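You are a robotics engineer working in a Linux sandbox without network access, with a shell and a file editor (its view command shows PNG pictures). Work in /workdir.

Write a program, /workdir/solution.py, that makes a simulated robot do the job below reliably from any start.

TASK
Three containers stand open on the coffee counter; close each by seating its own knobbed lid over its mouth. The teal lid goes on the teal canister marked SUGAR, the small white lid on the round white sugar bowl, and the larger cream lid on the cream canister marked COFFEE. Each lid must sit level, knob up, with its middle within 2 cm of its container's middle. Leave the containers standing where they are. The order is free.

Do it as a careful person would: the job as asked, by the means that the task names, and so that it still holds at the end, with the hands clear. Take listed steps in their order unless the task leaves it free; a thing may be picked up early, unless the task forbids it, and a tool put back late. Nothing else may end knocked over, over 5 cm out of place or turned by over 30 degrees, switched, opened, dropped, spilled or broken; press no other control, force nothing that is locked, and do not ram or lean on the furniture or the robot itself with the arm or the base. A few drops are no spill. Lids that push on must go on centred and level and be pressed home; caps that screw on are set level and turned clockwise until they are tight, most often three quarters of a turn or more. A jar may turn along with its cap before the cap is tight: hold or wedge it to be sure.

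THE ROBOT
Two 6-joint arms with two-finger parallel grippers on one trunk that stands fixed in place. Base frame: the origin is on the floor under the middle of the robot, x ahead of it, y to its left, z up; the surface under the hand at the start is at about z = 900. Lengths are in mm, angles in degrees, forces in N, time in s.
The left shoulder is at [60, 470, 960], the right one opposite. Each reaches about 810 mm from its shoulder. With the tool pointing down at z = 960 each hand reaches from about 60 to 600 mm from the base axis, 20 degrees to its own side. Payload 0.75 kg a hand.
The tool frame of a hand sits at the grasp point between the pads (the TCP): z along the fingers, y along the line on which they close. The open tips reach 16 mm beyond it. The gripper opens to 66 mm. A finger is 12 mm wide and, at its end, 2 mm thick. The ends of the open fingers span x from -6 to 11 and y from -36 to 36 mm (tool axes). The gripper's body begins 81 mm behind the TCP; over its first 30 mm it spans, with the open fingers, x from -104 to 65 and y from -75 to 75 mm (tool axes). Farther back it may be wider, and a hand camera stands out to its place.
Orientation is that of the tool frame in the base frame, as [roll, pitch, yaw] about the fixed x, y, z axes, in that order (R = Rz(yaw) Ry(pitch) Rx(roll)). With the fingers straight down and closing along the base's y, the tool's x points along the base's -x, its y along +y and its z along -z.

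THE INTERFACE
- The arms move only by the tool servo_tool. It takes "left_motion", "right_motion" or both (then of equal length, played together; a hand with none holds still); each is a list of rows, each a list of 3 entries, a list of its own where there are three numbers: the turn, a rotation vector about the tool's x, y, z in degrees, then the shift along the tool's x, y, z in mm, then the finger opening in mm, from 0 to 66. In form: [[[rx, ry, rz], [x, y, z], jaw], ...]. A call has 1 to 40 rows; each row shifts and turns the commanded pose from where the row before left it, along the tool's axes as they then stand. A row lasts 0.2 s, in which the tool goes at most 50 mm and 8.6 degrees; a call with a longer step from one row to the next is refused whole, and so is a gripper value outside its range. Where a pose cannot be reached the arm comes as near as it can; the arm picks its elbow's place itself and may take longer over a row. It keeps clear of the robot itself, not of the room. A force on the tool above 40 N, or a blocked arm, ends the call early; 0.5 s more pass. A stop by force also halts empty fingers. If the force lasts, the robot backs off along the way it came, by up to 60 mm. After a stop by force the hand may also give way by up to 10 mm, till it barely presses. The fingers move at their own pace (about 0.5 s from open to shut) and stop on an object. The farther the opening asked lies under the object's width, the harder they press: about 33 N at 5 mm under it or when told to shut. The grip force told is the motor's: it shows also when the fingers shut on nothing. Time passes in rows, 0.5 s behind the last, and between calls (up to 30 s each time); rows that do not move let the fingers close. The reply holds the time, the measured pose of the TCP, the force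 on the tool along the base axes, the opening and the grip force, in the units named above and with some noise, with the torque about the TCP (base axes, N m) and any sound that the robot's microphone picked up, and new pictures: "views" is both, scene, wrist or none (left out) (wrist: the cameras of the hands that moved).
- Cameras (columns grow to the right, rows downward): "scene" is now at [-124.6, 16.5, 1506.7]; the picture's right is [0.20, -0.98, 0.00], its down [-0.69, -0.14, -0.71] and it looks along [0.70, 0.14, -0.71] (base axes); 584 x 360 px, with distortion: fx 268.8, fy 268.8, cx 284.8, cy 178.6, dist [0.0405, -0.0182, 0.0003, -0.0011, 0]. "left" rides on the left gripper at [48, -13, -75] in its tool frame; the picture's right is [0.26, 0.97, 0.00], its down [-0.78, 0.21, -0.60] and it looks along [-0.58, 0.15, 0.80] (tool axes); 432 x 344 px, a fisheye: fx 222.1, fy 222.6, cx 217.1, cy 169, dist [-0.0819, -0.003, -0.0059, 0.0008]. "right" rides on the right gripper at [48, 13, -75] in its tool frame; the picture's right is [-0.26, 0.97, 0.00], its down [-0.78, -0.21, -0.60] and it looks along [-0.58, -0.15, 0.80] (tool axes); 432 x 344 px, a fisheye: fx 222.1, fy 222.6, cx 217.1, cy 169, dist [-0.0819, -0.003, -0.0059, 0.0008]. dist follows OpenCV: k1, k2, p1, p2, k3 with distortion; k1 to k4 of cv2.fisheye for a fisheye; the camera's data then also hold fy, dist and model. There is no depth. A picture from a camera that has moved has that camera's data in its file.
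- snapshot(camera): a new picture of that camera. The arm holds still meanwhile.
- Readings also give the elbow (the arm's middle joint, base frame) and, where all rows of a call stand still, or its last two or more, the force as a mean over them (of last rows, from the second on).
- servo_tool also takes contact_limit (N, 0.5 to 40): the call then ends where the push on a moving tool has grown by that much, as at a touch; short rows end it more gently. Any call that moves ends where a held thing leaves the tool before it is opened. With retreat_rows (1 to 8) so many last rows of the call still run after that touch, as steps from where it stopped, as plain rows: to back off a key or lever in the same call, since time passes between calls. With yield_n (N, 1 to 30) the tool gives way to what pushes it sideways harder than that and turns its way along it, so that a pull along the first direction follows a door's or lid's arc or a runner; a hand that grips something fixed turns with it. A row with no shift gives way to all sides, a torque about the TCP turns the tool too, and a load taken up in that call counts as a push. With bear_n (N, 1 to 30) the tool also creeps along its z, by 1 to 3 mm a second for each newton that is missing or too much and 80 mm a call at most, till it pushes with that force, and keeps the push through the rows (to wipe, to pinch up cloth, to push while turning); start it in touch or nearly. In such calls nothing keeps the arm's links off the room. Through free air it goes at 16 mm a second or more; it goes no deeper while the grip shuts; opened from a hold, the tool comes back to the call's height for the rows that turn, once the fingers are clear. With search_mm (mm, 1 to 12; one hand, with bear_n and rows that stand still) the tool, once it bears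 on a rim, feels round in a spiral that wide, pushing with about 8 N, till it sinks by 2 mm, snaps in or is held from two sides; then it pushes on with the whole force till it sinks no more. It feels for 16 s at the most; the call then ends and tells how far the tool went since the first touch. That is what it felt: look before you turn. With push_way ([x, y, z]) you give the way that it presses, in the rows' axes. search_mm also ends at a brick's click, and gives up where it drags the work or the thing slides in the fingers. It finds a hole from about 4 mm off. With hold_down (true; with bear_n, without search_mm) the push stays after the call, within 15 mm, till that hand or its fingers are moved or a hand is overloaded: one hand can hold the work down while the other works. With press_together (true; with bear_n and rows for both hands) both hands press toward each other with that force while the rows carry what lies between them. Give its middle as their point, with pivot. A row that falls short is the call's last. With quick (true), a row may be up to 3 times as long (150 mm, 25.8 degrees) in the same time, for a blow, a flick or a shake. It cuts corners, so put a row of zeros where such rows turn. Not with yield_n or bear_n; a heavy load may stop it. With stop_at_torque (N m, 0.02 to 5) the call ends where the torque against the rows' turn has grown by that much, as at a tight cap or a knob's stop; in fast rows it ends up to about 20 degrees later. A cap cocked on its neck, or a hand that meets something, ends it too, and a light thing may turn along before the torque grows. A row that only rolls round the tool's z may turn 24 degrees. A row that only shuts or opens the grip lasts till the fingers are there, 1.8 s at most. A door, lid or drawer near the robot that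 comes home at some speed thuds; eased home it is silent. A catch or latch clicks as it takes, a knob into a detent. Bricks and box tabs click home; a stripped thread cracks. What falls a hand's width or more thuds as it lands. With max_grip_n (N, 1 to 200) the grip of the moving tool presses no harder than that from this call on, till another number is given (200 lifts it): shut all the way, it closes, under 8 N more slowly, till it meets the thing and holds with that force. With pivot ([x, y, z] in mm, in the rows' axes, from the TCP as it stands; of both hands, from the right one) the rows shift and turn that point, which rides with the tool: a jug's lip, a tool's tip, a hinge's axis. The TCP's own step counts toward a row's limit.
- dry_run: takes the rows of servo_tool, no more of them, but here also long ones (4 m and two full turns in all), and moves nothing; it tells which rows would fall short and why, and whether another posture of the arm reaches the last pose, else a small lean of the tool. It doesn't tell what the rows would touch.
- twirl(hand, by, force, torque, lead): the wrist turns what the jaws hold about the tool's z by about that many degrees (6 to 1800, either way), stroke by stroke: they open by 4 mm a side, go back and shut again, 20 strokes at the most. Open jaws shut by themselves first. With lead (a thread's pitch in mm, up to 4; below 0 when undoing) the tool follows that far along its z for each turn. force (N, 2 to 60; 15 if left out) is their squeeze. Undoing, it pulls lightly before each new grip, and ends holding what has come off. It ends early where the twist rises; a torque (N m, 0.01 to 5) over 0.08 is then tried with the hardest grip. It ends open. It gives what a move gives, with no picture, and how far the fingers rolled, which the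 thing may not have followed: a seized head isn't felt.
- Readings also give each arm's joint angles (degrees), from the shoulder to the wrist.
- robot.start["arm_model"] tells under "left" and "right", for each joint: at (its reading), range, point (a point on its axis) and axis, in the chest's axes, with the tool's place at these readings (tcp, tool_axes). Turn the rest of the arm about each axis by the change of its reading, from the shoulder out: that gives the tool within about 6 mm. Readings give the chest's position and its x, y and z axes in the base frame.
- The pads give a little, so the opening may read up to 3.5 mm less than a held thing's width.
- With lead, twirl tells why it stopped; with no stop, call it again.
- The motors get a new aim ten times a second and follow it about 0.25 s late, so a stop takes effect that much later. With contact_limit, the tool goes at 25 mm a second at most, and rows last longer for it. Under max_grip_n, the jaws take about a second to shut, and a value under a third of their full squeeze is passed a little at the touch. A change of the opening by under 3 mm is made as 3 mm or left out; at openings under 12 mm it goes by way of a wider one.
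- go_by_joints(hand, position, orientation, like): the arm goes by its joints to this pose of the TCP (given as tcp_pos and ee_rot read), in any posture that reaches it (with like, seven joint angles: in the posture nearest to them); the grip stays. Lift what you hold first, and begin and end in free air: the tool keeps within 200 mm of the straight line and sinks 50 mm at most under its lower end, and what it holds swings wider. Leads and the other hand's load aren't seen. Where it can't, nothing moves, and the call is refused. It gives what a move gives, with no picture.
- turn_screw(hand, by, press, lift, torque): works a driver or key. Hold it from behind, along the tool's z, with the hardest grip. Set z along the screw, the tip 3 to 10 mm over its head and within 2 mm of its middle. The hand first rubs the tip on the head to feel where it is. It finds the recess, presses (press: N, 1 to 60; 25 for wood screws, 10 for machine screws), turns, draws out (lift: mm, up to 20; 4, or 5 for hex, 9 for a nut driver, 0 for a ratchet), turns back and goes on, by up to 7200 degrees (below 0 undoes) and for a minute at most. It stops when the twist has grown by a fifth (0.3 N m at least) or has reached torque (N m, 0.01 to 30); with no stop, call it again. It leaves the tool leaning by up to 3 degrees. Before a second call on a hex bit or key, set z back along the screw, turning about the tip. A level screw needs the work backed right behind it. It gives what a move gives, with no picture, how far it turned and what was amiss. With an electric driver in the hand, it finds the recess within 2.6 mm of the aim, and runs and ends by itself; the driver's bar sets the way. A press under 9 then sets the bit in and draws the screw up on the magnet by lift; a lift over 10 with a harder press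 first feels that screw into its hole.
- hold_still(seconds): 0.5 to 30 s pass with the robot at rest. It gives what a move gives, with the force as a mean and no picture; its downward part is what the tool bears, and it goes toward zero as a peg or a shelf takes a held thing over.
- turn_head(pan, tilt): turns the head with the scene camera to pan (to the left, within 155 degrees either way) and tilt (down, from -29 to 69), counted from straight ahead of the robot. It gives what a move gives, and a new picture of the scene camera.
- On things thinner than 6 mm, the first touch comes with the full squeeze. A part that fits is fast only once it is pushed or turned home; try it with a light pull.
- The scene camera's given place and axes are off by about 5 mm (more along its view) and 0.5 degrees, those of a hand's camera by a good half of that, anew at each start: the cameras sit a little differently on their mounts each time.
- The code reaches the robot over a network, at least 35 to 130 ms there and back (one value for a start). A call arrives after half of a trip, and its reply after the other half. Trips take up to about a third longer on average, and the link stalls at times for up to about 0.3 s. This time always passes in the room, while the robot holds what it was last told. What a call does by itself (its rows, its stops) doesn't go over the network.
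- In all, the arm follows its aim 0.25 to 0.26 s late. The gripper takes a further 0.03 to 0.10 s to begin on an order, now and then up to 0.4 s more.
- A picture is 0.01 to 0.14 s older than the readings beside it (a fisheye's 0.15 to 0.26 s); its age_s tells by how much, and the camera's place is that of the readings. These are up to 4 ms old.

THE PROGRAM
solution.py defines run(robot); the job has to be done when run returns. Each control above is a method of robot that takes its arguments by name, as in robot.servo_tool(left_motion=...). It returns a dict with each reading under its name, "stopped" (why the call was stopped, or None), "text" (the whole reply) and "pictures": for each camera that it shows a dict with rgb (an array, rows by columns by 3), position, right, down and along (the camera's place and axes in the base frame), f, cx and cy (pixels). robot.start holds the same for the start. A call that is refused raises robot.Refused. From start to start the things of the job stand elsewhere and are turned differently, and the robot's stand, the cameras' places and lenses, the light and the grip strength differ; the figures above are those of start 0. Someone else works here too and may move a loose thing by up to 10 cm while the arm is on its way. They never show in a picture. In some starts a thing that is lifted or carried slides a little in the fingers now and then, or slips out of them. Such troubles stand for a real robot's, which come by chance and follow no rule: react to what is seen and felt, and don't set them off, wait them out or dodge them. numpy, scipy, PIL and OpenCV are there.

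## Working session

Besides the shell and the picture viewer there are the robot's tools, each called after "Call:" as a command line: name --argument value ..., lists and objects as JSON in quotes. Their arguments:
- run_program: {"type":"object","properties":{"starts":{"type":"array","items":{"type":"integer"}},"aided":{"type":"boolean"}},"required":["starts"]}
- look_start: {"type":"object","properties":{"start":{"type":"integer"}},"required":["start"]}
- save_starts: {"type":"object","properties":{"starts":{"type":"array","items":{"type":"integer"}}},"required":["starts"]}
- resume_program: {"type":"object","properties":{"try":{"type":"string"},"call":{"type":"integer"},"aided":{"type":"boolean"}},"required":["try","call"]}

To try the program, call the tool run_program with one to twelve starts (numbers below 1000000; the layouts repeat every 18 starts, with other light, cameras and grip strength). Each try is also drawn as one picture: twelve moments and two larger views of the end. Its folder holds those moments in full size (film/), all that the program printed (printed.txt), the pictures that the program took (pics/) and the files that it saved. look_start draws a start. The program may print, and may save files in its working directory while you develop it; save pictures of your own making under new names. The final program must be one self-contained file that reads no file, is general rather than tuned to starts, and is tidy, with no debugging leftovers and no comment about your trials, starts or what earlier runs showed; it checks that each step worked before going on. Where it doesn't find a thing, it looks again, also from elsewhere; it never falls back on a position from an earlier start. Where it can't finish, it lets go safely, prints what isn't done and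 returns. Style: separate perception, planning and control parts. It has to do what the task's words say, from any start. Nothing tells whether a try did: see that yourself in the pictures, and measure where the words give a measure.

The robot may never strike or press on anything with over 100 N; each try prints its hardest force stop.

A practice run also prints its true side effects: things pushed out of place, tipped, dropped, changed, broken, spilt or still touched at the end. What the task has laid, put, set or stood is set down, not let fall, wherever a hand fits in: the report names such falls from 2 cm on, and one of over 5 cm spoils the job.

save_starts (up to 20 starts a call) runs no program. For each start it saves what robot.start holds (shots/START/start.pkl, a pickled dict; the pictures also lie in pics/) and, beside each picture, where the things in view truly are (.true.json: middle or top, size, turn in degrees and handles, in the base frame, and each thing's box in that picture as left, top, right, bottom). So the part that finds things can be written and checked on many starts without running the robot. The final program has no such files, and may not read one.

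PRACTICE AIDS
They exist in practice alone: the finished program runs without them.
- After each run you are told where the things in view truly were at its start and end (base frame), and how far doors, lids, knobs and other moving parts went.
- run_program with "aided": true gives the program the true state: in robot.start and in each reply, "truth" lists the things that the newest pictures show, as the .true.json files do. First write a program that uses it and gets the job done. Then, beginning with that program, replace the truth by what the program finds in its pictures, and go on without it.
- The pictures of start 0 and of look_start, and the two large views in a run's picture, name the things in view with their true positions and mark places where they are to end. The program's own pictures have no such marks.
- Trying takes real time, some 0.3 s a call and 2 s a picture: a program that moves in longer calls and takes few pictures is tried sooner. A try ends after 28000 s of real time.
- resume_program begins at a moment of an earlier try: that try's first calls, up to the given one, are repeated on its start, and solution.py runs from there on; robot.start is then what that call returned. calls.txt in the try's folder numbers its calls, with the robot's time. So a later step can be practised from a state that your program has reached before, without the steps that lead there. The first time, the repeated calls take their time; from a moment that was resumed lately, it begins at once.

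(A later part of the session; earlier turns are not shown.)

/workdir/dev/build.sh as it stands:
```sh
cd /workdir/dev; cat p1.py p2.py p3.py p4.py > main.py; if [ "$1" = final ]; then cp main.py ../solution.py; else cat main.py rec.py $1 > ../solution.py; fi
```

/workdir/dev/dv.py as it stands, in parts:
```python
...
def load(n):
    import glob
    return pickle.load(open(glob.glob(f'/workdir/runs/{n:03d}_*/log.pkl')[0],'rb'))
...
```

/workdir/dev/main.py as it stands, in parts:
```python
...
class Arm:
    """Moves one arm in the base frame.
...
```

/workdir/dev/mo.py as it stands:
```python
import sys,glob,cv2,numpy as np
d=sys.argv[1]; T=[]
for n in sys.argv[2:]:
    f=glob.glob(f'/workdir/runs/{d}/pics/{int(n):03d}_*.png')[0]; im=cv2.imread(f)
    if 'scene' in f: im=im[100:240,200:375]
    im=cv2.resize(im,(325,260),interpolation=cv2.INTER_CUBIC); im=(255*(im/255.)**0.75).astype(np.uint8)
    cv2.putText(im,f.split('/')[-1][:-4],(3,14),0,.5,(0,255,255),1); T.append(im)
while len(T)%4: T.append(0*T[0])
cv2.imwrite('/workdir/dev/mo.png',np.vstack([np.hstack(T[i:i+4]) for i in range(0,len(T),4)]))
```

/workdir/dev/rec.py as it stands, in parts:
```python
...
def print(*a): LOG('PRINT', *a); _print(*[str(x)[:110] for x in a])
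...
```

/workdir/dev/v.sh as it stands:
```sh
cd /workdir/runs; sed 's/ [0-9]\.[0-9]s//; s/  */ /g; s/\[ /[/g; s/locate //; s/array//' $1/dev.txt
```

View /workdir/dev/mo.png

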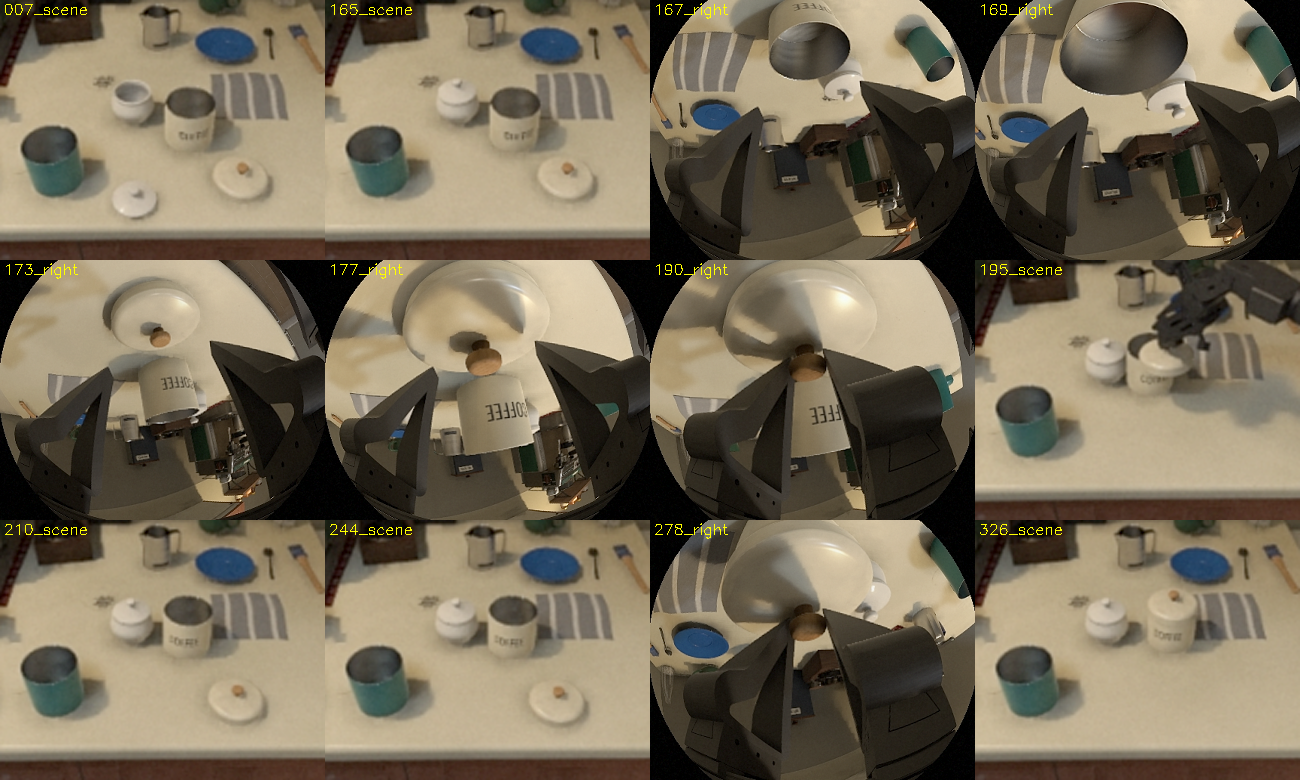

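```bash
cd /workdir/dev && sh build.sh && python3 mo.py 026_start2032 170 187 192 194 && cp mo.png mo1.png && python3 mo.py 026_start2033 16 37 39 41 43 46 187 223 && python3 -c "
import cv2,numpy as np; cv2.imwrite('mo.png',np.vstack([cv2.imread('mo1.png'),cv2.imread('mo.png')]))"
```

```text
(no output)
```

View /workdir/dev/mo.png

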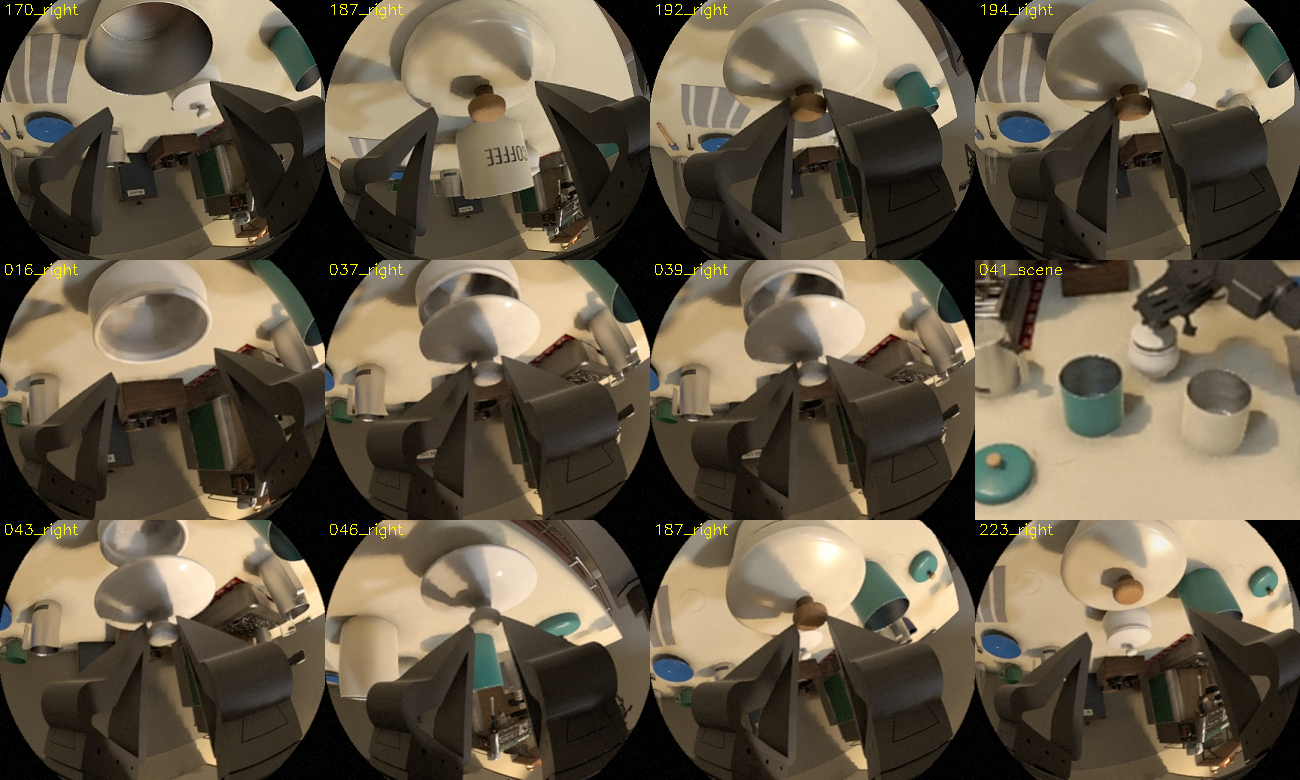

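Call:
run_program --starts '[2032,2033]' --aided true

```text
start 2032: the program ran to its end; ended at 233 s after 148 calls; force stops 0; side effects: none; picture: runs/027_start2032/film.png
truly, at the start (base frame, mm): lid middle [370.0, 350.0, 922.0], turned -90.0 degrees; canister middle [383.0, 186.0, 945.0], turned 165.0 degrees; sugar bowl lid middle [327.0, 42.0, 918.0], turned 68.0 degrees; sugar bowl middle [554.0, 52.0, 932.0], turned 90.0 degrees; lid middle [370.0, -150.0, 922.0], turned -90.0 degrees; canister middle [489.0, -62.0, 945.0], turned -81.0 degrees; milk jug middle [565.0, 387.0, 955.0], turned -118.0 degrees; bar cloth middle [618.0, -203.0, 901.0], its own corners [[539.0, -118.0, 901.0], [534.0, -277.0, 901.0], [693.0, -284.0, 903.0], [698.0, -125.0, 901.0]], 100% lying open
truly, at the end (base frame, mm): lid middle [386.0, 188.0, 998.0], turned -111.0 degrees; canister middle [386.0, 188.0, 945.0], turned 166.0 degrees; sugar bowl lid middle [555.0, 52.0, 976.0], turned 38.0 degrees; sugar bowl middle [555.0, 52.0, 932.0], turned 90.0 degrees; lid middle [490.0, -61.0, 998.0], turned -92.0 degrees; canister middle [490.0, -61.0, 945.0], turned -81.0 degrees; milk jug middle [565.0, 387.0, 955.0], turned -118.0 degrees; blue latte cup middle [576.0, 534.0, 932.0], turned 110.0 degrees; dose dial middle [693.0, 531.0, 1176.0], turned to 60.0 degrees (shut 0.0, open 60.0); program button middle [699.0, 486.0, 1180.0], slid to -0.0 (shut 0.0, open 2.0); one-cup button middle [699.0, 455.0, 1180.0], slid to -0.0 (shut 0.0, open 2.0); two-cup button middle [699.0, 424.0, 1180.0], slid to -0.0 (shut 0.0, open 2.0); top coffee cabinet drawer middle [505.0, 450.0, 771.0], slid to 0.0 (shut 0.0, open 475.0); grind button middle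 [696.0, 574.0, 1168.0], slid to -0.0 (shut 0.0, open 2.0); steam wand middle [707.0, 404.0, 1097.0], turned to -0.0 degrees (shut 0.0, open 45.0); power button middle [702.0, 574.0, 1192.0], slid to -0.0 (shut 0.0, open 2.0)
truly, parts that move: dose dial turns from 0 (shut) to 60 (open) degrees: 60 at the start, 60 to 60 on the way, 60 at the end; program button slides from 0 (shut) to 2 (open) mm: -0 at the start, -0 to -0 on the way, -0 at the end; one-cup button slides from 0 (shut) to 2 (open) mm: -0 at the start, -0 to -0 on the way, -0 at the end; two-cup button slides from 0 (shut) to 2 (open) mm: -0 at the start, -0 to -0 on the way, -0 at the end; grind button slides from 0 (shut) to 2 (open) mm: -0 at the start, -0 to -0 on the way, -0 at the end; top coffee cabinet drawer slides from 0 (shut) to 475 (open) mm: 0 at the start, 0 to 0 on the way, 0 at the end; steam wand turns from 0 (shut) to 45 (open) degrees: -0 at the start, -0 to -0 on the way, -0 at the end; power button slides from 0 (shut) to 2 (open) mm: -0 at the start, -0 to -0 on the way, -0 at the end

start 2033: the program ran to its end; ended at 253 s after 149 calls; force stops 0; side effects: none; picture: runs/027_start2033/film.png
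truly, at the start (base frame, mm): lid middle [320.0, 200.0, 922.0], turned -90.0 degrees; canister middle [440.0, 69.0, 945.0], turned 169.0 degrees; sugar bowl lid middle [259.0, -50.0, 918.0], turned 149.0 degrees; sugar bowl middle [558.0, -29.0, 932.0], turned 94.0 degrees; lid middle [320.0, -300.0, 922.0], turned -90.0 degrees; canister middle [407.0, -119.0, 945.0], turned 118.0 degrees; milk jug middle [515.0, 237.0, 955.0], turned -118.0 degrees; bar cloth middle [568.0, -353.0, 901.0], its own corners [[489.0, -268.0, 901.0], [484.0, -427.0, 901.0], [643.0, -434.0, 903.0], [648.0, -275.0, 901.0]], 100% lying open; steam wand middle [657.0, 254.0, 1097.0], turned to -0.0 degrees (shut 0.0, open 45.0); two-cup button middle [649.0, 274.0, 1180.0], slid to -0.0 (shut 0.0, open 2.0); blue latte cup middle [526.0, 384.0, 932.0], turned 110.0 degrees; one-cup button middle [649.0, 305.0, 1180.0], slid to -0.0 (shut 0.0, open 2.0); top coffee cabinet drawer middle [455.0, 300.0, 771.0], slid to 0.0 (shut 0.0, open 475.0)
truly, at the end (base frame, mm): lid middle [441.0, 68.0, 998.0], turned -89.0 degrees; canister middle [441.0, 68.0, 945.0], turned 169.0 degrees; sugar bowl lid middle [559.0, -27.0, 976.0], turned 144.0 degrees; sugar bowl middle [558.0, -28.0, 932.0], turned 94.0 degrees; lid middle [411.0, -119.0, 998.0], turned -78.0 degrees; canister middle [411.0, -119.0, 945.0], turned 118.0 degrees; blue latte cup middle [526.0, 384.0, 932.0], turned 110.0 degrees; grind button middle [646.0, 424.0, 1168.0], slid to -0.0 (shut 0.0, open 2.0); dose dial middle [643.0, 381.0, 1176.0], turned to 60.0 degrees (shut 0.0, open 60.0); milk jug middle [515.0, 237.0, 955.0], turned -118.0 degrees; power button middle [652.0, 424.0, 1192.0], slid to -0.0 (shut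 0.0, open 2.0); bar cloth middle [568.0, -353.0, 901.0], its own corners [[489.0, -268.0, 901.0], [484.0, -427.0, 901.0], [643.0, -434.0, 903.0], [648.0, -275.0, 901.0]], 100% lying open; program button middle [649.0, 336.0, 1180.0], slid to -0.0 (shut 0.0, open 2.0); one-cup button middle [649.0, 305.0, 1180.0], slid to -0.0 (shut 0.0, open 2.0); portafilter middle [635.0, 336.0, 1104.0], turned -104.0 degrees; two-cup button middle [649.0, 274.0, 1180.0], slid to -0.0 (shut 0.0, open 2.0)
truly, parts that move: steam wand turns from 0 (shut) to 45 (open) degrees: -0 at the start, -0 to -0 on the way, -0 at the end; two-cup button slides from 0 (shut) to 2 (open) mm: -0 at the start, -0 to -0 on the way, -0 at the end; one-cup button slides from 0 (shut) to 2 (open) mm: -0 at the start, -0 to -0 on the way, -0 at the end; top coffee cabinet drawer slides from 0 (shut) to 475 (open) mm: 0 at the start, 0 to 0 on the way, 0 at the end; grind button slides from 0 (shut) to 2 (open) mm: -0 at the start, -0 to -0 on the way, -0 at the end; dose dial turns from 0 (shut) to 60 (open) degrees: 60 at the start, 60 to 60 on the way, 60 at the end; power button slides from 0 (shut) to 2 (open) mm: -0 at the start, -0 to -0 on the way, -0 at the end; program button slides from 0 (shut) to 2 (open) mm: -0 at the start, -0 to -0 on the way, -0 at the end
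```

```bash
cd /workdir && cat > dev/probe.py <<'E'
def run(robot):
    r = robot.start
    print({k[6:] or k: r.get(k) for k in ("t", "right_tcp_pos", "right_ee_rot", "right_force", "right_torque", "right_finger_gap", "right_joint angles", "heard")})
    for t in robot.snapshot(camera="scene").get("truth", []):
        if t["name"] in ("lid", "canister", "sugar bowl", "sugar bowl lid"): print(t["name"], t["centre"], t.get("tilt"), t.get("foot_top_z"), end='; ')
E
cp dev/probe.py solution.py; cat runs/026_start2032/pics/192_right.json; cat > dev/pz.py <<'E'
import sys,glob,json,numpy as np,pickle
from scipy.spatial.transform import Rotation
import main as M
np.set_printoptions(precision=1,suppress=True,linewidth=200)
d,ref=sys.argv[1:3]; st=pickle.load(open(f'../runs/{ref}/log.pkl','rb'))[0][1]
class R: start=st
A={h:M.Arm(R,h) for h in M.HANDS}
for f in sorted(glob.glob(f'../runs/{d}/pics/*.json')):
    n,h=f.split('/')[-1][:-5].split('_')
    if h in A and int(sys.argv[3])<=int(n)<=int(sys.argv[4]):
        j=json.load(open(f)); ax=np.array([j['right'],j['down'],j['along']]); a=A[h]
        print(n,h,np.array(j['position'])+ax.T@a.mount[0],Rotation.from_matrix(ax.T@a.mount[1]).as_euler('xyz',degrees=True))
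E
cd dev; python3 pz.py 026_start2032 027_start2032 165 305
```

```text
{"position": [305.1, -193.8, 1079.2], "right": [-0.5536, 0.815, 0.1711], "down": [0.3753, 0.0608, 0.9249], "along": [0.7434, 0.5763, -0.3395], "f": 222.1, "cx": 217.1, "cy": 169.0, "fy": 222.6, "dist": [-0.0819, -0.003, -0.0059, 0.0008], "model": "fisheye", "age_s": 0.225}167 right [ 454.   -98.3 1092.6] [ 178.5   34.9 -137.6]
169 right [ 486.9  -59.9 1040.5] [ 178.3   34.6 -137.4]
170 right [ 486.9  -59.9 1040.5] [ 178.3   34.6 -137.4]
173 right [ 330.6 -184.2 1006.8] [ 178.8   35.  -134.7]
175 right [ 368.  -146.2  957.7] [ 178.4   35.  -134.6]
177 right [ 366.3 -148.8  951.3] [ 179.9   34.8 -134. ]
182 right [ 369.  -148.8  942.9] [ 179.9   35.8 -134.2]
184 right [ 365.6 -147.6  958.2] [ 178.6   34.9 -134.3]
187 right [ 366.7 -146.7  946. ] [ 179.4   35.1 -134.2]
188 right [ 366.7 -146.6  945.9] [ 179.4   35.1 -134.2]
190 right [ 367.6 -145.4  947.5] [ 179.7   35.6 -134.2]
192 right [ 369.2 -142.7 1044.8] [ 178.1   34.5 -134.5]
194 right [ 486.8  -56.4 1045. ] [ 177.4   34.8 -137.6]
198 right [ 486.3  -55.1 1049.8] [ 176.3   38.7 -138.3]
200 right [ 361.8 -148.3  961.3] [ 176.9   39.5 -120.4]
212 right [ 319.1 -181.5 1040.7] [ 178.8   29.3 -133.2]
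214 right [ 462.7 -109.8 1110.8] [ 178.6   40.9 -139.3]
216 right [ 487.5  -89.3 1091.5] [ 178.8   35.2 -139. ]
219 right [ 523.5  -55.8 1041.8] [ 178.6   35.  -139.2]
221 right [ 520.9  -58.  1019.3] [-179.9   33.9 -138.4]
223 right [ 325.2 -175.7 1005.8] [ 178.3   35.4 -133.6]
225 right [ 363.9 -136.8  958.6] [ 178.6   35.  -133.2]
228 right [ 363.  -136.8  943.5] [-179.9   35.3 -132.3]
229 right [ 363.  -136.8  943.5] [-179.9   35.3 -132.3]
231 right [ 362.6 -134.1  959.1] [ 178.7   34.8 -133.1]
233 right [ 364.1 -134.5  956.5] [ 179.7   36.7 -132.6]
236 right [ 361.4 -132.7  943.7] [-179.8   35.3 -132.5]
238 right [ 360.5 -133.   957.9] [ 178.7   35.  -133. ]
240 right [ 361.3 -133.1  955.5] [ 179.3   36.5 -133.2]
242 right [ 361.2 -132.   942.8] [-179.8   35.5 -132.2]
246 right [ 319.5 -174.1 1043.4] [ 178.8   29.4 -132. ]
248 right [ 462.5 -105.  1112.5] [ 178.4   40.9 -139.3]
250 right [ 486.   -87.9 1091.2] [ 178.6   35.4 -139.1]
252 right [ 523.8  -54.7 1041.4] [ 178.4   35.  -139.1]
255 right [ 521.   -56.7 1018.6] [-179.9   34.  -138.7]
257 right [ 323.  -167.1 1009.2] [ 178.3   35.5 -132.5]
259 right [ 359.2 -128.2  959.3] [ 178.3   35.3 -132.3]
261 right [ 357.4 -131.4  951.9] [ 179.8   35.3 -131.4]
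263 right [ 357.8 -130.4  942.8] [-179.6   34.7 -131.2]
265 right [ 357.1 -126.6  958.1] [ 178.6   35.  -131.7]
267 right [ 359.4 -127.1  945.4] [ 179.6   35.6 -132.1]
268 right [ 359.4 -127.1  945.4] [ 179.6   35.6 -132.1]
270 right [ 359.6 -126.3  947. ] [ 179.9   35.8 -131.8]
273 right [ 359.9 -125.3 1048.2] [ 178.1   33.7 -132.3]
275 right [ 523.4  -53.3 1044.3] [ 178.    34.2 -139.2]
277 right [ 523.4  -53.3 1044.3] [ 178.    34.2 -139.2]
278 right [ 523.4  -53.3 1044.3] [ 178.    34.2 -139.2]
284 right [ 522.   -54.6 1036.3] [ 175.6   35.6 -140.7]
286 right [ 523.8  -53.2 1043.7] [ 174.4   34.7 -141.1]
287 right [ 523.8  -53.2 1043.7] [ 174.4   34.7 -141.1]
292 right [ 523.9  -57.3 1037.4] [ 171.7   36.6 -143.2]
294 right [ 523.5  -56.  1043.3] [ 170.5   35.4 -143.6]
295 right [ 523.5  -56.  1043.3] [ 170.5   35.4 -143.6]
301 right [ 523.3  -57.5 1037.1] [ 170.    37.1 -144.7]
303 right [ 524.   -55.2 1045.2] [ 168.7   36.1 -145.3]
304 right [ 524.   -55.2 1045.2] [ 168.7   36.1 -145.3]
```

Call:
resume_program --try "026_start2032" --call 160 --aided true

```text
start 2032: the program ran to its end; ended at 303 s after 1 calls; force stops 0; side effects: canister/cap is still touched; picture: runs/028_start2032/film.png
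truly, at the start (base frame, mm): lid middle [370.0, 350.0, 922.0], turned -90.0 degrees; canister middle [383.0, 186.0, 945.0], turned 165.0 degrees; sugar bowl lid middle [327.0, 42.0, 918.0], turned 68.0 degrees; sugar bowl middle [554.0, 52.0, 932.0], turned 90.0 degrees; lid middle [370.0, -150.0, 922.0], turned -90.0 degrees; canister middle [489.0, -62.0, 945.0], turned -81.0 degrees; milk jug middle [565.0, 387.0, 955.0], turned -118.0 degrees; bar cloth middle [618.0, -203.0, 901.0], its own corners [[539.0, -118.0, 901.0], [534.0, -277.0, 901.0], [693.0, -284.0, 903.0], [698.0, -125.0, 901.0]], 100% lying open
truly, at the end (base frame, mm): lid middle [370.0, 350.0, 922.0], turned -90.0 degrees; canister middle [383.0, 186.0, 945.0], turned 165.0 degrees; sugar bowl lid middle [554.0, 51.0, 976.0], turned 25.0 degrees; sugar bowl middle [554.0, 52.0, 932.0], turned 90.0 degrees; lid middle [370.0, -147.0, 1020.0], turned -89.0 degrees; canister middle [489.0, -62.0, 945.0], turned -81.0 degrees; bar cloth middle [618.0, -203.0, 901.0], its own corners [[539.0, -118.0, 901.0], [534.0, -277.0, 901.0], [693.0, -284.0, 903.0], [698.0, -125.0, 901.0]], 100% lying open; milk jug middle [565.0, 387.0, 955.0], turned -118.0 degrees; blue latte cup middle [576.0, 534.0, 932.0], turned 110.0 degrees; dose dial middle [693.0, 531.0, 1176.0], turned to 60.0 degrees (shut 0.0, open 60.0); one-cup button middle [699.0, 455.0, 1180.0], slid to -0.0 (shut 0.0, open 2.0); program button middle [699.0, 486.0, 1180.0], slid to -0.0 (shut 0.0, open 2.0); two-cup button middle [699.0, 424.0, 1180.0], slid to -0.0 (shut 0.0, open 2.0); top coffee cabinet drawer middle [505.0, 450.0, 771.0], slid to 0.0 (shut 0.0, open 475.0); grind button middle [696.0, 574.0, 1168.0], slid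 to -0.0 (shut 0.0, open 2.0); steam wand middle [707.0, 404.0, 1097.0], turned to -0.0 degrees (shut 0.0, open 45.0)
truly, parts that move: dose dial turns from 0 (shut) to 60 (open) degrees: 60 at the start, 60 to 60 on the way, 60 at the end; program button slides from 0 (shut) to 2 (open) mm: -0 at the start, -0 to -0 on the way, -0 at the end; one-cup button slides from 0 (shut) to 2 (open) mm: -0 at the start, -0 to -0 on the way, -0 at the end; two-cup button slides from 0 (shut) to 2 (open) mm: -0 at the start, -0 to -0 on the way, -0 at the end; grind button slides from 0 (shut) to 2 (open) mm: -0 at the start, -0 to -0 on the way, -0 at the end; top coffee cabinet drawer slides from 0 (shut) to 475 (open) mm: 0 at the start, 0 to 0 on the way, 0 at the end; steam wand turns from 0 (shut) to 45 (open) degrees: -0 at the start, -0 to -0 on the way, -0 at the end; power button slides from 0 (shut) to 2 (open) mm: -0 at the start, -0 to -0 on the way, -0 at the end
{'t': 302.6, 'tcp_pos': [369.0, -142.9, 1044.9], 'ee_rot': [178.1, 34.4, -134.5], 'force': [0.6, 0.7, -9.6], 'torque': [0.33, -0.21, 0.03], 'finger_gap': 19.7, 'joint angles': [45.9, -3.3, 0.0, 103.5, 2.4, 45.4, -1.4], 'heard': None}
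lid [370.0, 350.0, 922.0] 0 [900.0, 944.0]; canister [383.0, 186.0, 945.0] 0 [900.0, 990.0]; sugar bowl lid [554.0, 51.0, 976.0] 0 [958.0, 994.0]; sugar bowl [554.0, 52.0, 932.0] 0 [900.0, 965.0]; lid [370.0, -147.0, 1020.0] 2 [996.0, 1043.0]; canister [489.0, -62.0, 945.0] 0 [900.0, 990.0];
```

Call:
resume_program --try "026_start2033" --call 31 --aided true

```text
start 2033: the program ran to its end; ended at 62 s after 1 calls; force stops 1, the hardest at 40 N; side effects: sugar bowl lid is still touched; picture: runs/029_start2033/film.png
truly, at the start (base frame, mm): lid middle [320.0, 200.0, 922.0], turned -90.0 degrees; canister middle [440.0, 69.0, 945.0], turned 169.0 degrees; sugar bowl lid middle [259.0, -50.0, 918.0], turned 149.0 degrees; sugar bowl middle [558.0, -29.0, 932.0], turned 94.0 degrees; lid middle [320.0, -300.0, 922.0], turned -90.0 degrees; canister middle [407.0, -119.0, 945.0], turned 118.0 degrees; milk jug middle [515.0, 237.0, 955.0], turned -118.0 degrees; bar cloth middle [568.0, -353.0, 901.0], its own corners [[489.0, -268.0, 901.0], [484.0, -427.0, 901.0], [643.0, -434.0, 903.0], [648.0, -275.0, 901.0]], 100% lying open; steam wand middle [657.0, 254.0, 1097.0], turned to -0.0 degrees (shut 0.0, open 45.0); two-cup button middle [649.0, 274.0, 1180.0], slid to -0.0 (shut 0.0, open 2.0); blue latte cup middle [526.0, 384.0, 932.0], turned 110.0 degrees; one-cup button middle [649.0, 305.0, 1180.0], slid to -0.0 (shut 0.0, open 2.0); top coffee cabinet drawer middle [455.0, 300.0, 771.0], slid to 0.0 (shut 0.0, open 475.0)
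truly, at the end (base frame, mm): lid middle [320.0, 200.0, 922.0], turned -90.0 degrees; canister middle [440.0, 69.0, 945.0], turned 169.0 degrees; sugar bowl lid middle [559.0, -29.0, 987.0], turned 142.0 degrees; sugar bowl middle [558.0, -29.0, 932.0], turned 94.0 degrees; lid middle [320.0, -300.0, 922.0], turned -90.0 degrees; canister middle [407.0, -119.0, 945.0], turned 118.0 degrees; small milk jug middle [783.0, -158.0, 945.0], turned -70.0 degrees; milk jug middle [515.0, 237.0, 955.0], turned -118.0 degrees; steam wand middle [657.0, 254.0, 1097.0], turned to -0.0 degrees (shut 0.0, open 45.0); knock box middle [847.0, 98.0, 935.0], turned -77.0 degrees; blue latte cup middle [526.0, 384.0, 932.0], turned 110.0 degrees; bar cloth middle [568.0, -353.0, 901.0], its own corners [[489.0, -268.0, 901.0], [484.0, -427.0, 901.0], [643.0, -434.0, 903.0], [648.0, -275.0, 901.0]], 100% lying open; steam dial middle [718.0, 224.0, 1185.0], turned to 0.0 degrees (shut 0.0, open 60.0); two-cup button middle [649.0, 274.0, 1180.0], slid to -0.0 (shut 0.0, open 2.0); grind button middle [646.0, 424.0, 1168.0], slid to -0.0 (shut 0.0, open 2.0); saucer middle [750.0, -320.0, 910.0], turned -90.0 degrees
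truly, parts that move: steam wand turns from 0 (shut) to 45 (open) degrees: -0 at the start, -0 to -0 on the way, -0 at the end; two-cup button slides from 0 (shut) to 2 (open) mm: -0 at the start, -0 to -0 on the way, -0 at the end; one-cup button slides from 0 (shut) to 2 (open) mm: -0 at the start, -0 to -0 on the way, -0 at the end; top coffee cabinet drawer slides from 0 (shut) to 475 (open) mm: 0 at the start, 0 to 0 on the way, 0 at the end; grind button slides from 0 (shut) to 2 (open) mm: -0 at the start, -0 to -0 on the way, -0 at the end; dose dial turns from 0 (shut) to 60 (open) degrees: 60 at the start, 60 to 60 on the way, 60 at the end; power button slides from 0 (shut) to 2 (open) mm: -0 at the start, -0 to -0 on the way, -0 at the end; program button slides from 0 (shut) to 2 (open) mm: -0 at the start, -0 to -0 on the way, -0 at the end
{'t': 61.7, 'tcp_pos': [559.6, -33.1, 1001.9], 'ee_rot': [-179.5, 33.7, -138.5], 'force': [-11.4, -11.3, -5.2], 'torque': [0.2, -0.27, 0.02], 'finger_gap': 18.3, 'joint angles': [41.3, 45.5, 0.0, 36.8, -0.4, 64.1, -0.1], 'heard': None}
lid [320.0, 200.0, 922.0] 0 [900.0, 944.0]; canister [440.0, 69.0, 945.0] 0 [900.0, 990.0]; sugar bowl lid [559.0, -29.0, 987.0] 1 [968.0, 1005.0]; sugar bowl [558.0, -29.0, 932.0] 0 [900.0, 965.0]; lid [320.0, -300.0, 922.0] 0 [900.0, 944.0]; canister [407.0, -119.0, 945.0] 0 [900.0, 990.0];
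```

Call:
resume_program --try "026_start2033" --call 162 --aided true

```text
start 2033: the program ran to its end; ended at 309 s after 1 calls; force stops 1, the hardest at 40 N; side effects: canister/cap is still touched; picture: runs/030_start2033/film.png
truly, at the start (base frame, mm): lid middle [320.0, 200.0, 922.0], turned -90.0 degrees; canister middle [440.0, 69.0, 945.0], turned 169.0 degrees; sugar bowl lid middle [259.0, -50.0, 918.0], turned 149.0 degrees; sugar bowl middle [558.0, -29.0, 932.0], turned 94.0 degrees; lid middle [320.0, -300.0, 922.0], turned -90.0 degrees; canister middle [407.0, -119.0, 945.0], turned 118.0 degrees; milk jug middle [515.0, 237.0, 955.0], turned -118.0 degrees; bar cloth middle [568.0, -353.0, 901.0], its own corners [[489.0, -268.0, 901.0], [484.0, -427.0, 901.0], [643.0, -434.0, 903.0], [648.0, -275.0, 901.0]], 100% lying open; steam wand middle [657.0, 254.0, 1097.0], turned to -0.0 degrees (shut 0.0, open 45.0); two-cup button middle [649.0, 274.0, 1180.0], slid to -0.0 (shut 0.0, open 2.0); blue latte cup middle [526.0, 384.0, 932.0], turned 110.0 degrees; one-cup button middle [649.0, 305.0, 1180.0], slid to -0.0 (shut 0.0, open 2.0); top coffee cabinet drawer middle [455.0, 300.0, 771.0], slid to 0.0 (shut 0.0, open 475.0)
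truly, at the end (base frame, mm): lid middle [320.0, 200.0, 922.0], turned -90.0 degrees; canister middle [440.0, 69.0, 945.0], turned 169.0 degrees; sugar bowl lid middle [545.0, -40.0, 983.0], turned 128.0 degrees; sugar bowl middle [558.0, -29.0, 932.0], turned 94.0 degrees; lid middle [408.0, -121.0, 1015.0], turned -77.0 degrees; canister middle [407.0, -119.0, 945.0], turned 118.0 degrees; bar cloth middle [568.0, -353.0, 901.0], its own corners [[489.0, -268.0, 901.0], [484.0, -427.0, 901.0], [643.0, -434.0, 903.0], [648.0, -275.0, 901.0]], 100% lying open; blue latte cup middle [526.0, 384.0, 932.0], turned 110.0 degrees; grind button middle [646.0, 424.0, 1168.0], slid to -0.0 (shut 0.0, open 2.0); dose dial middle [643.0, 381.0, 1176.0], turned to 60.0 degrees (shut 0.0, open 60.0); power button middle [652.0, 424.0, 1192.0], slid to -0.0 (shut 0.0, open 2.0); milk jug middle [515.0, 237.0, 955.0], turned -118.0 degrees; small milk jug middle [783.0, -158.0, 945.0], turned -70.0 degrees; program button middle [649.0, 336.0, 1180.0], slid to -0.0 (shut 0.0, open 2.0); one-cup button middle [649.0, 305.0, 1180.0], slid to -0.0 (shut 0.0, open 2.0); portafilter middle [635.0, 336.0, 1104.0], turned -104.0 degrees
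truly, parts that move: steam wand turns from 0 (shut) to 45 (open) degrees: -0 at the start, -0 to -0 on the way, -0 at the end; two-cup button slides from 0 (shut) to 2 (open) mm: -0 at the start, -0 to -0 on the way, -0 at the end; one-cup button slides from 0 (shut) to 2 (open) mm: -0 at the start, -0 to -0 on the way, -0 at the end; top coffee cabinet drawer slides from 0 (shut) to 475 (open) mm: 0 at the start, 0 to 0 on the way, 0 at the end; steam dial turns from 0 (shut) to 60 (open) degrees: 0 at the start, 0 to 0 on the way, 0 at the end; grind button slides from 0 (shut) to 2 (open) mm: -0 at the start, -0 to -0 on the way, -0 at the end; dose dial turns from 0 (shut) to 60 (open) degrees: 60 at the start, 60 to 60 on the way, 60 at the end; power button slides from 0 (shut) to 2 (open) mm: -0 at the start, -0 to -0 on the way, -0 at the end
{'t': 308.4, 'tcp_pos': [411.3, -126.8, 1033.4], 'ee_rot': [169.5, 29.1, -139.0], 'force': [0.3, 0.8, 5.1], 'torque': [0.09, -0.35, -0.07], 'finger_gap': 19.8, 'joint angles': [39.9, 7.5, 0.0, 91.0, 13.7, 53.4, -9.3], 'heard': None}
lid [320.0, 200.0, 922.0] 0 [900.0, 944.0]; canister [440.0, 69.0, 945.0] 0 [900.0, 990.0]; sugar bowl lid [545.0, -40.0, 983.0] 0 [965.0, 1001.0]; sugar bowl [558.0, -29.0, 932.0] 0 [900.0, 965.0]; lid [408.0, -121.0, 1015.0] 7 [984.0, 1045.0]; canister [407.0, -119.0, 945.0] 0 [900.0, 990.0];
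```

Call:
resume_program --try "026_start2033" --call 185 --aided true

```text
start 2033: the program ran to its end; ended at 348 s after 1 calls; force stops 0; side effects: canister/cap is still touched; picture: runs/031_start2033/film.png
truly, at the start (base frame, mm): lid middle [320.0, 200.0, 922.0], turned -90.0 degrees; canister middle [440.0, 69.0, 945.0], turned 169.0 degrees; sugar bowl lid middle [259.0, -50.0, 918.0], turned 149.0 degrees; sugar bowl middle [558.0, -29.0, 932.0], turned 94.0 degrees; lid middle [320.0, -300.0, 922.0], turned -90.0 degrees; canister middle [407.0, -119.0, 945.0], turned 118.0 degrees; milk jug middle [515.0, 237.0, 955.0], turned -118.0 degrees; bar cloth middle [568.0, -353.0, 901.0], its own corners [[489.0, -268.0, 901.0], [484.0, -427.0, 901.0], [643.0, -434.0, 903.0], [648.0, -275.0, 901.0]], 100% lying open; steam wand middle [657.0, 254.0, 1097.0], turned to -0.0 degrees (shut 0.0, open 45.0); two-cup button middle [649.0, 274.0, 1180.0], slid to -0.0 (shut 0.0, open 2.0); blue latte cup middle [526.0, 384.0, 932.0], turned 110.0 degrees; one-cup button middle [649.0, 305.0, 1180.0], slid to -0.0 (shut 0.0, open 2.0); top coffee cabinet drawer middle [455.0, 300.0, 771.0], slid to 0.0 (shut 0.0, open 475.0)
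truly, at the end (base frame, mm): lid middle [320.0, 200.0, 922.0], turned -90.0 degrees; canister middle [440.0, 69.0, 945.0], turned 169.0 degrees; sugar bowl lid middle [545.0, -40.0, 983.0], turned 128.0 degrees; sugar bowl middle [558.0, -29.0, 932.0], turned 94.0 degrees; lid middle [406.0, -117.0, 998.0], turned -82.0 degrees; canister middle [406.0, -117.0, 945.0], turned 118.0 degrees; bar cloth middle [568.0, -353.0, 901.0], its own corners [[489.0, -268.0, 901.0], [484.0, -427.0, 901.0], [643.0, -434.0, 903.0], [648.0, -275.0, 901.0]], 100% lying open; blue latte cup middle [526.0, 384.0, 932.0], turned 110.0 degrees; grind button middle [646.0, 424.0, 1168.0], slid to -0.0 (shut 0.0, open 2.0); dose dial middle [643.0, 381.0, 1176.0], turned to 60.0 degrees (shut 0.0, open 60.0); power button middle [652.0, 424.0, 1192.0], slid to -0.0 (shut 0.0, open 2.0); milk jug middle [515.0, 237.0, 955.0], turned -118.0 degrees; small milk jug middle [783.0, -158.0, 945.0], turned -70.0 degrees; program button middle [649.0, 336.0, 1180.0], slid to -0.0 (shut 0.0, open 2.0); one-cup button middle [649.0, 305.0, 1180.0], slid to -0.0 (shut 0.0, open 2.0); portafilter middle [635.0, 336.0, 1104.0], turned -104.0 degrees
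truly, parts that move: steam wand turns from 0 (shut) to 45 (open) degrees: -0 at the start, -0 to -0 on the way, -0 at the end; two-cup button slides from 0 (shut) to 2 (open) mm: -0 at the start, -0 to -0 on the way, -0 at the end; one-cup button slides from 0 (shut) to 2 (open) mm: -0 at the start, -0 to -0 on the way, -0 at the end; top coffee cabinet drawer slides from 0 (shut) to 475 (open) mm: 0 at the start, 0 to 0 on the way, 0 at the end; grind button slides from 0 (shut) to 2 (open) mm: -0 at the start, -0 to -0 on the way, -0 at the end; dose dial turns from 0 (shut) to 60 (open) degrees: 60 at the start, 60 to 60 on the way, 60 at the end; power button slides from 0 (shut) to 2 (open) mm: -0 at the start, -0 to -0 on the way, -0 at the end; program button slides from 0 (shut) to 2 (open) mm: -0 at the start, -0 to -0 on the way, -0 at the end
{'t': 347.7, 'tcp_pos': [408.5, -122.5, 1015.8], 'ee_rot': [-179.8, 29.8, -134.4], 'force': [3.3, 4.4, 12.5], 'torque': [0.22, -0.43, -0.04], 'finger_gap': 19.8, 'joint angles': [44.9, 7.7, 0.0, 93.9, 0.2, 48.7, -0.8], 'heard': None}
lid [320.0, 200.0, 922.0] 0 [900.0, 944.0]; canister [440.0, 69.0, 945.0] 0 [900.0, 990.0]; sugar bowl lid [545.0, -40.0, 983.0] 0 [965.0, 1001.0]; sugar bowl [558.0, -29.0, 932.0] 0 [900.0, 965.0]; lid [406.0, -117.0, 998.0] 1 [975.0, 1021.0]; canister [406.0, -117.0, 945.0] 0 [900.0, 990.0];
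```

```bash
cd /workdir/dev && sh build.sh final; sed -n '/^def refine/,/^def sweep/p' p2.py | head -170; grep -n "^def \|^class " p1.py p2.py | tr '\n' ' ' | sed 's/def //g; s/p[12].py://g'; echo; sed -n '/^def rim_under/,/^def gap_under/p' p2.py
```

```text
def refine(view, body, prior, spread, lean, others=(), widths=(3, 2, 1.5, 1, 0.8, 0.8)):
    """Pulls a body's outline onto the nearest edges. Spread and lean (degrees) tie it to the prior."""
    first = unit(np.cross(prior.axis, [0.0, 1.0, 0.1]))
    hinges = np.array([first, np.cross(prior.axis, first)])
    stiffness = np.diag(np.r_[np.ones(3) / spread, np.ones(2) / np.radians(lean)] ** 2)
    for width in widths:
        points, pixels, normals = view.trace(body, others)
        if len(points) < 12:
            return replace(body, support=0.0)
        pull = np.stack([((view.project(points + 0.1 * e) - pixels) * normals).sum(1) * 10 for e in np.eye(3)], 1)
        jacobian = np.c_[pull, np.cross(points - body.foot, pull) @ hinges.T]
        offsets, strength = view.edge_offsets(pixels, normals, np.ceil(2 * width + 2))
        drift = np.r_[body.foot - prior.foot, hinges @ np.cross(prior.axis, body.axis)]
        step = np.zeros(5)
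        for _ in range(4):
            liking = strength * np.exp(-0.5 * ((offsets - (jacobian @ step)[:, None]) / width) ** 2)
            chosen = offsets[np.arange(len(points)), liking.argmax(1)]
            weighted = jacobian.T * liking.max(1) / width ** 2
            step = np.linalg.solve(weighted @ jacobian + stiffness, weighted @ chosen - stiffness @ drift)
        body = Body(body.shape, body.foot + step[:3], turn(step[3:] @ hinges) @ body.axis, liking.max(1).mean())
    return body


def judged(view, kind, body):
    """The fit, with its support cut down where the colours are not those of the kind."""
    return replace(body, support=body.support - 2 * float(view.colour_misfit(kind, body)))


def best_of(fits):
    best = max(fits, key=lambda body: body.support, default=None)
    return best if best and best.support >= SURE else None


def likely_shifts(view, body, window, count):
    """Shifts within the window that lay the body's outline on edges."""
    points, _, normals = view.trace(body, step=6.0)
    if len(points) < 10:
        return []
    size = view.pixel_size(points.mean(0))
    sight = unit(points.mean(0) - view.eye)
    right = unit(np.cross(view.axes[1], sight))
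    lateral, deep = (step * np.arange(-(window // step), window // step + 1)
                     for step in (max(2.5 * size, window / 20), 14 * size * size + 2))
    grid = np.stack(np.meshgrid(lateral, lateral, deep), -1).reshape(-1, 3)
    shifts = grid @ np.array([right, np.cross(sight, right), sight])
    edges = cv2.GaussianBlur(view.edges * view.clear[..., None], (0, 0), 1.2)
    scores = np.concatenate([(sample(edges, view.project(points + chunk[:, None])) * doubled(normals)).sum((1, 2))
                             for chunk in np.array_split(shifts, len(shifts) // 2000 + 1)])
    found = []
    for _ in range(count):
        best = np.argmax(scores)
        found.append(shifts[best])
        scores[np.linalg.norm((grid - grid[best]) * [1, 1, 0.3], axis=1) < 6 * size] = -np.inf
    return found


def fits_near(view, guess, window, lean):
    """Ways to lay the body on the picture's edges, within window mm and about lean degrees of the guess."""
    starts = [guess]
    for tilt in np.arange(7, lean + 1, 7):
        for azimuth in np.linspace(0, 2 * np.pi, 6, endpoint=False) + tilt:
            hinge = unit(np.cross(guess.axis, [np.cos(azimuth), np.sin(azimuth), 0]))
            starts.append(guess.moved(0, turn(np.radians(tilt) * hinge), guess.top))
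    return [refine(view, guess, guess, window, lean)] + [
        refine(view, start.moved(shift), start, window, lean)
        for start in starts for shift in likely_shifts(view, start, window, 5 if start is guess else 2)]


def locate(view, kind, guess, window, lean):
    """The thing of this kind near the guess, or None."""
    return best_of([judged(view, kind, fit) for fit in fits_near(view, guess, window, lean)])


def sweep(view, kind, count=4):
24:class Trouble(Exception): 28:unit(v): 32:turn(rotvec): 36:rotvec_of(matrix): 40:angle_between(a, b): 44:swing(a, b): 49:level_distance(a, b): 58:class Shape: 101:class Kind: 109:class Pair: 143:class Body: 189:half_silhouette(profile, reach, height): 202:mirrored_samples(pieces, spacing): 17:sample(image, pixels, method=cv2.INTER_LINEAR): 24:doubled(directions): 30:counter_grid(step): 36:class View: 150:finger_shift(view, pose, gap): 166:refine(view, body, prior, spread, lean, others=(), widths=(3, 2, 1.5, 1, 0.8, 0.8)): 189:judged(view, kind, body): 194:best_of(fits): 199:likely_shifts(view, body, window, count): 222:fits_near(view, guess, window, lean): 234:locate(view, kind, guess, window, lean): 239:sweep(view, kind, count=4): 258:fit_standing(view, guess, others=()): 265:overlap(a, b): 269:find_standing(view, kinds, known=()): 283:half_seen(view, kind, others): 290:has_moved(view, body, others): 298:rim_under(view, pair, rim, lid): 309:gap_under(pair, lid, rim): 315:bare_spots(view, radius): 
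def rim_under(view, pair, rim, lid):
    """Where the rim lies now, as far as the container shows under the hovering lid."""
    shape = pair.container.shape
    guess = Body(shape, rim.at(-shape.height), rim.axis)
    seen = refine(view, guess, guess, np.array([5, 5, 0.1]), 0.1, [lid], widths=(6, 4, 3, 2, 1.5, 1, 0.8))
    if seen.support < 0.6:
        return rim
    above = (lid.foot - rim.foot) @ rim.axis
    return rim.moved((seen.top - rim.foot + above * rim.axis) * [1, 1, 0])


def gap_under(pair, lid, rim):
```

```bash
cd /workdir/dev && sh v.sh 027_start2032 | sed -n '/plan cream/,/gap inspect/p' | grep -E "COFFEE can|rim|found" | cut -c1-150; python3 pz.py 026_start2033 027_start2033 153 225
```

```text
 51 COFFEE canister [496.7 -56.6 900.3] d [6.5 4.4 0.3] ax [-2.6 -0.1] 0.92 true [489.0, -62.0, 945.0] 0
 53 COFFEE canister [494.8 -56.7 899.5] d [0.3 -0.1 0.8] ax [-2.7 -0.1] 0.87 true [489.0, -62.0, 945.0] 0
 56 COFFEE canister [493.7 -56.8 899.6] d [-0.3 -0.1 0.1] ax [-2.5 -0.2] 0.87 true [489.0, -62.0, 945.0] 0
155 right [ 379.4 -149.2 1103.3] [-180.    30.  -134.9]
157 right [ 409.1 -123.2 1049. ] [ 179.7   29.8 -135.1]
162 right [ 410.  -123.  1031.4] [ 179.8   30.2 -134.7]
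164 right [ 285.  -324.3 1015.6] [ 179.6   30.5 -146.7]
166 right [ 323.8 -301.4  966.8] [ 179.7   30.5 -146.6]
171 right [ 322.2 -303.5  948.1] [ 179.7   30.1 -146.5]
174 right [ 322.6 -304.9  941.5] [ 179.7   30.  -147. ]
176 right [ 322.6 -304.5  940.7] [ 179.9   30.1 -146.9]
178 right [ 322.3 -303.9 1051.4] [ 179.9   30.5 -147.1]
181 right [ 409.5 -124.4 1053.4] [ 179.5   30.6 -135.2]
183 right [ 409.5 -124.4 1053.4] [ 179.5   30.6 -135.2]
187 right [ 411.8 -126.3 1049.4] [ 168.6   29.5 -140.6]
202 right [ 365.9 -167.3 1117.6] [ 179.7   29.8 -134.9]
204 right [ 379.5 -152.1 1091.1] [ 179.7   29.6 -134.9]
206 right [ 407.6 -123.2 1038.5] [ 179.7   29.  -134.9]
210 right [ 408.6 -124.3 1026. ] [ 179.7   29.3 -135. ]
213 right [ 408.  -124.3 1017.7] [ 179.6   29.2 -135. ]
215 right [ 407.8 -123.9 1017.8] [ 179.9   29.2 -134.6]
223 right [ 409.3 -123.  1050.4] [ 179.8   29.7 -134.6]
```

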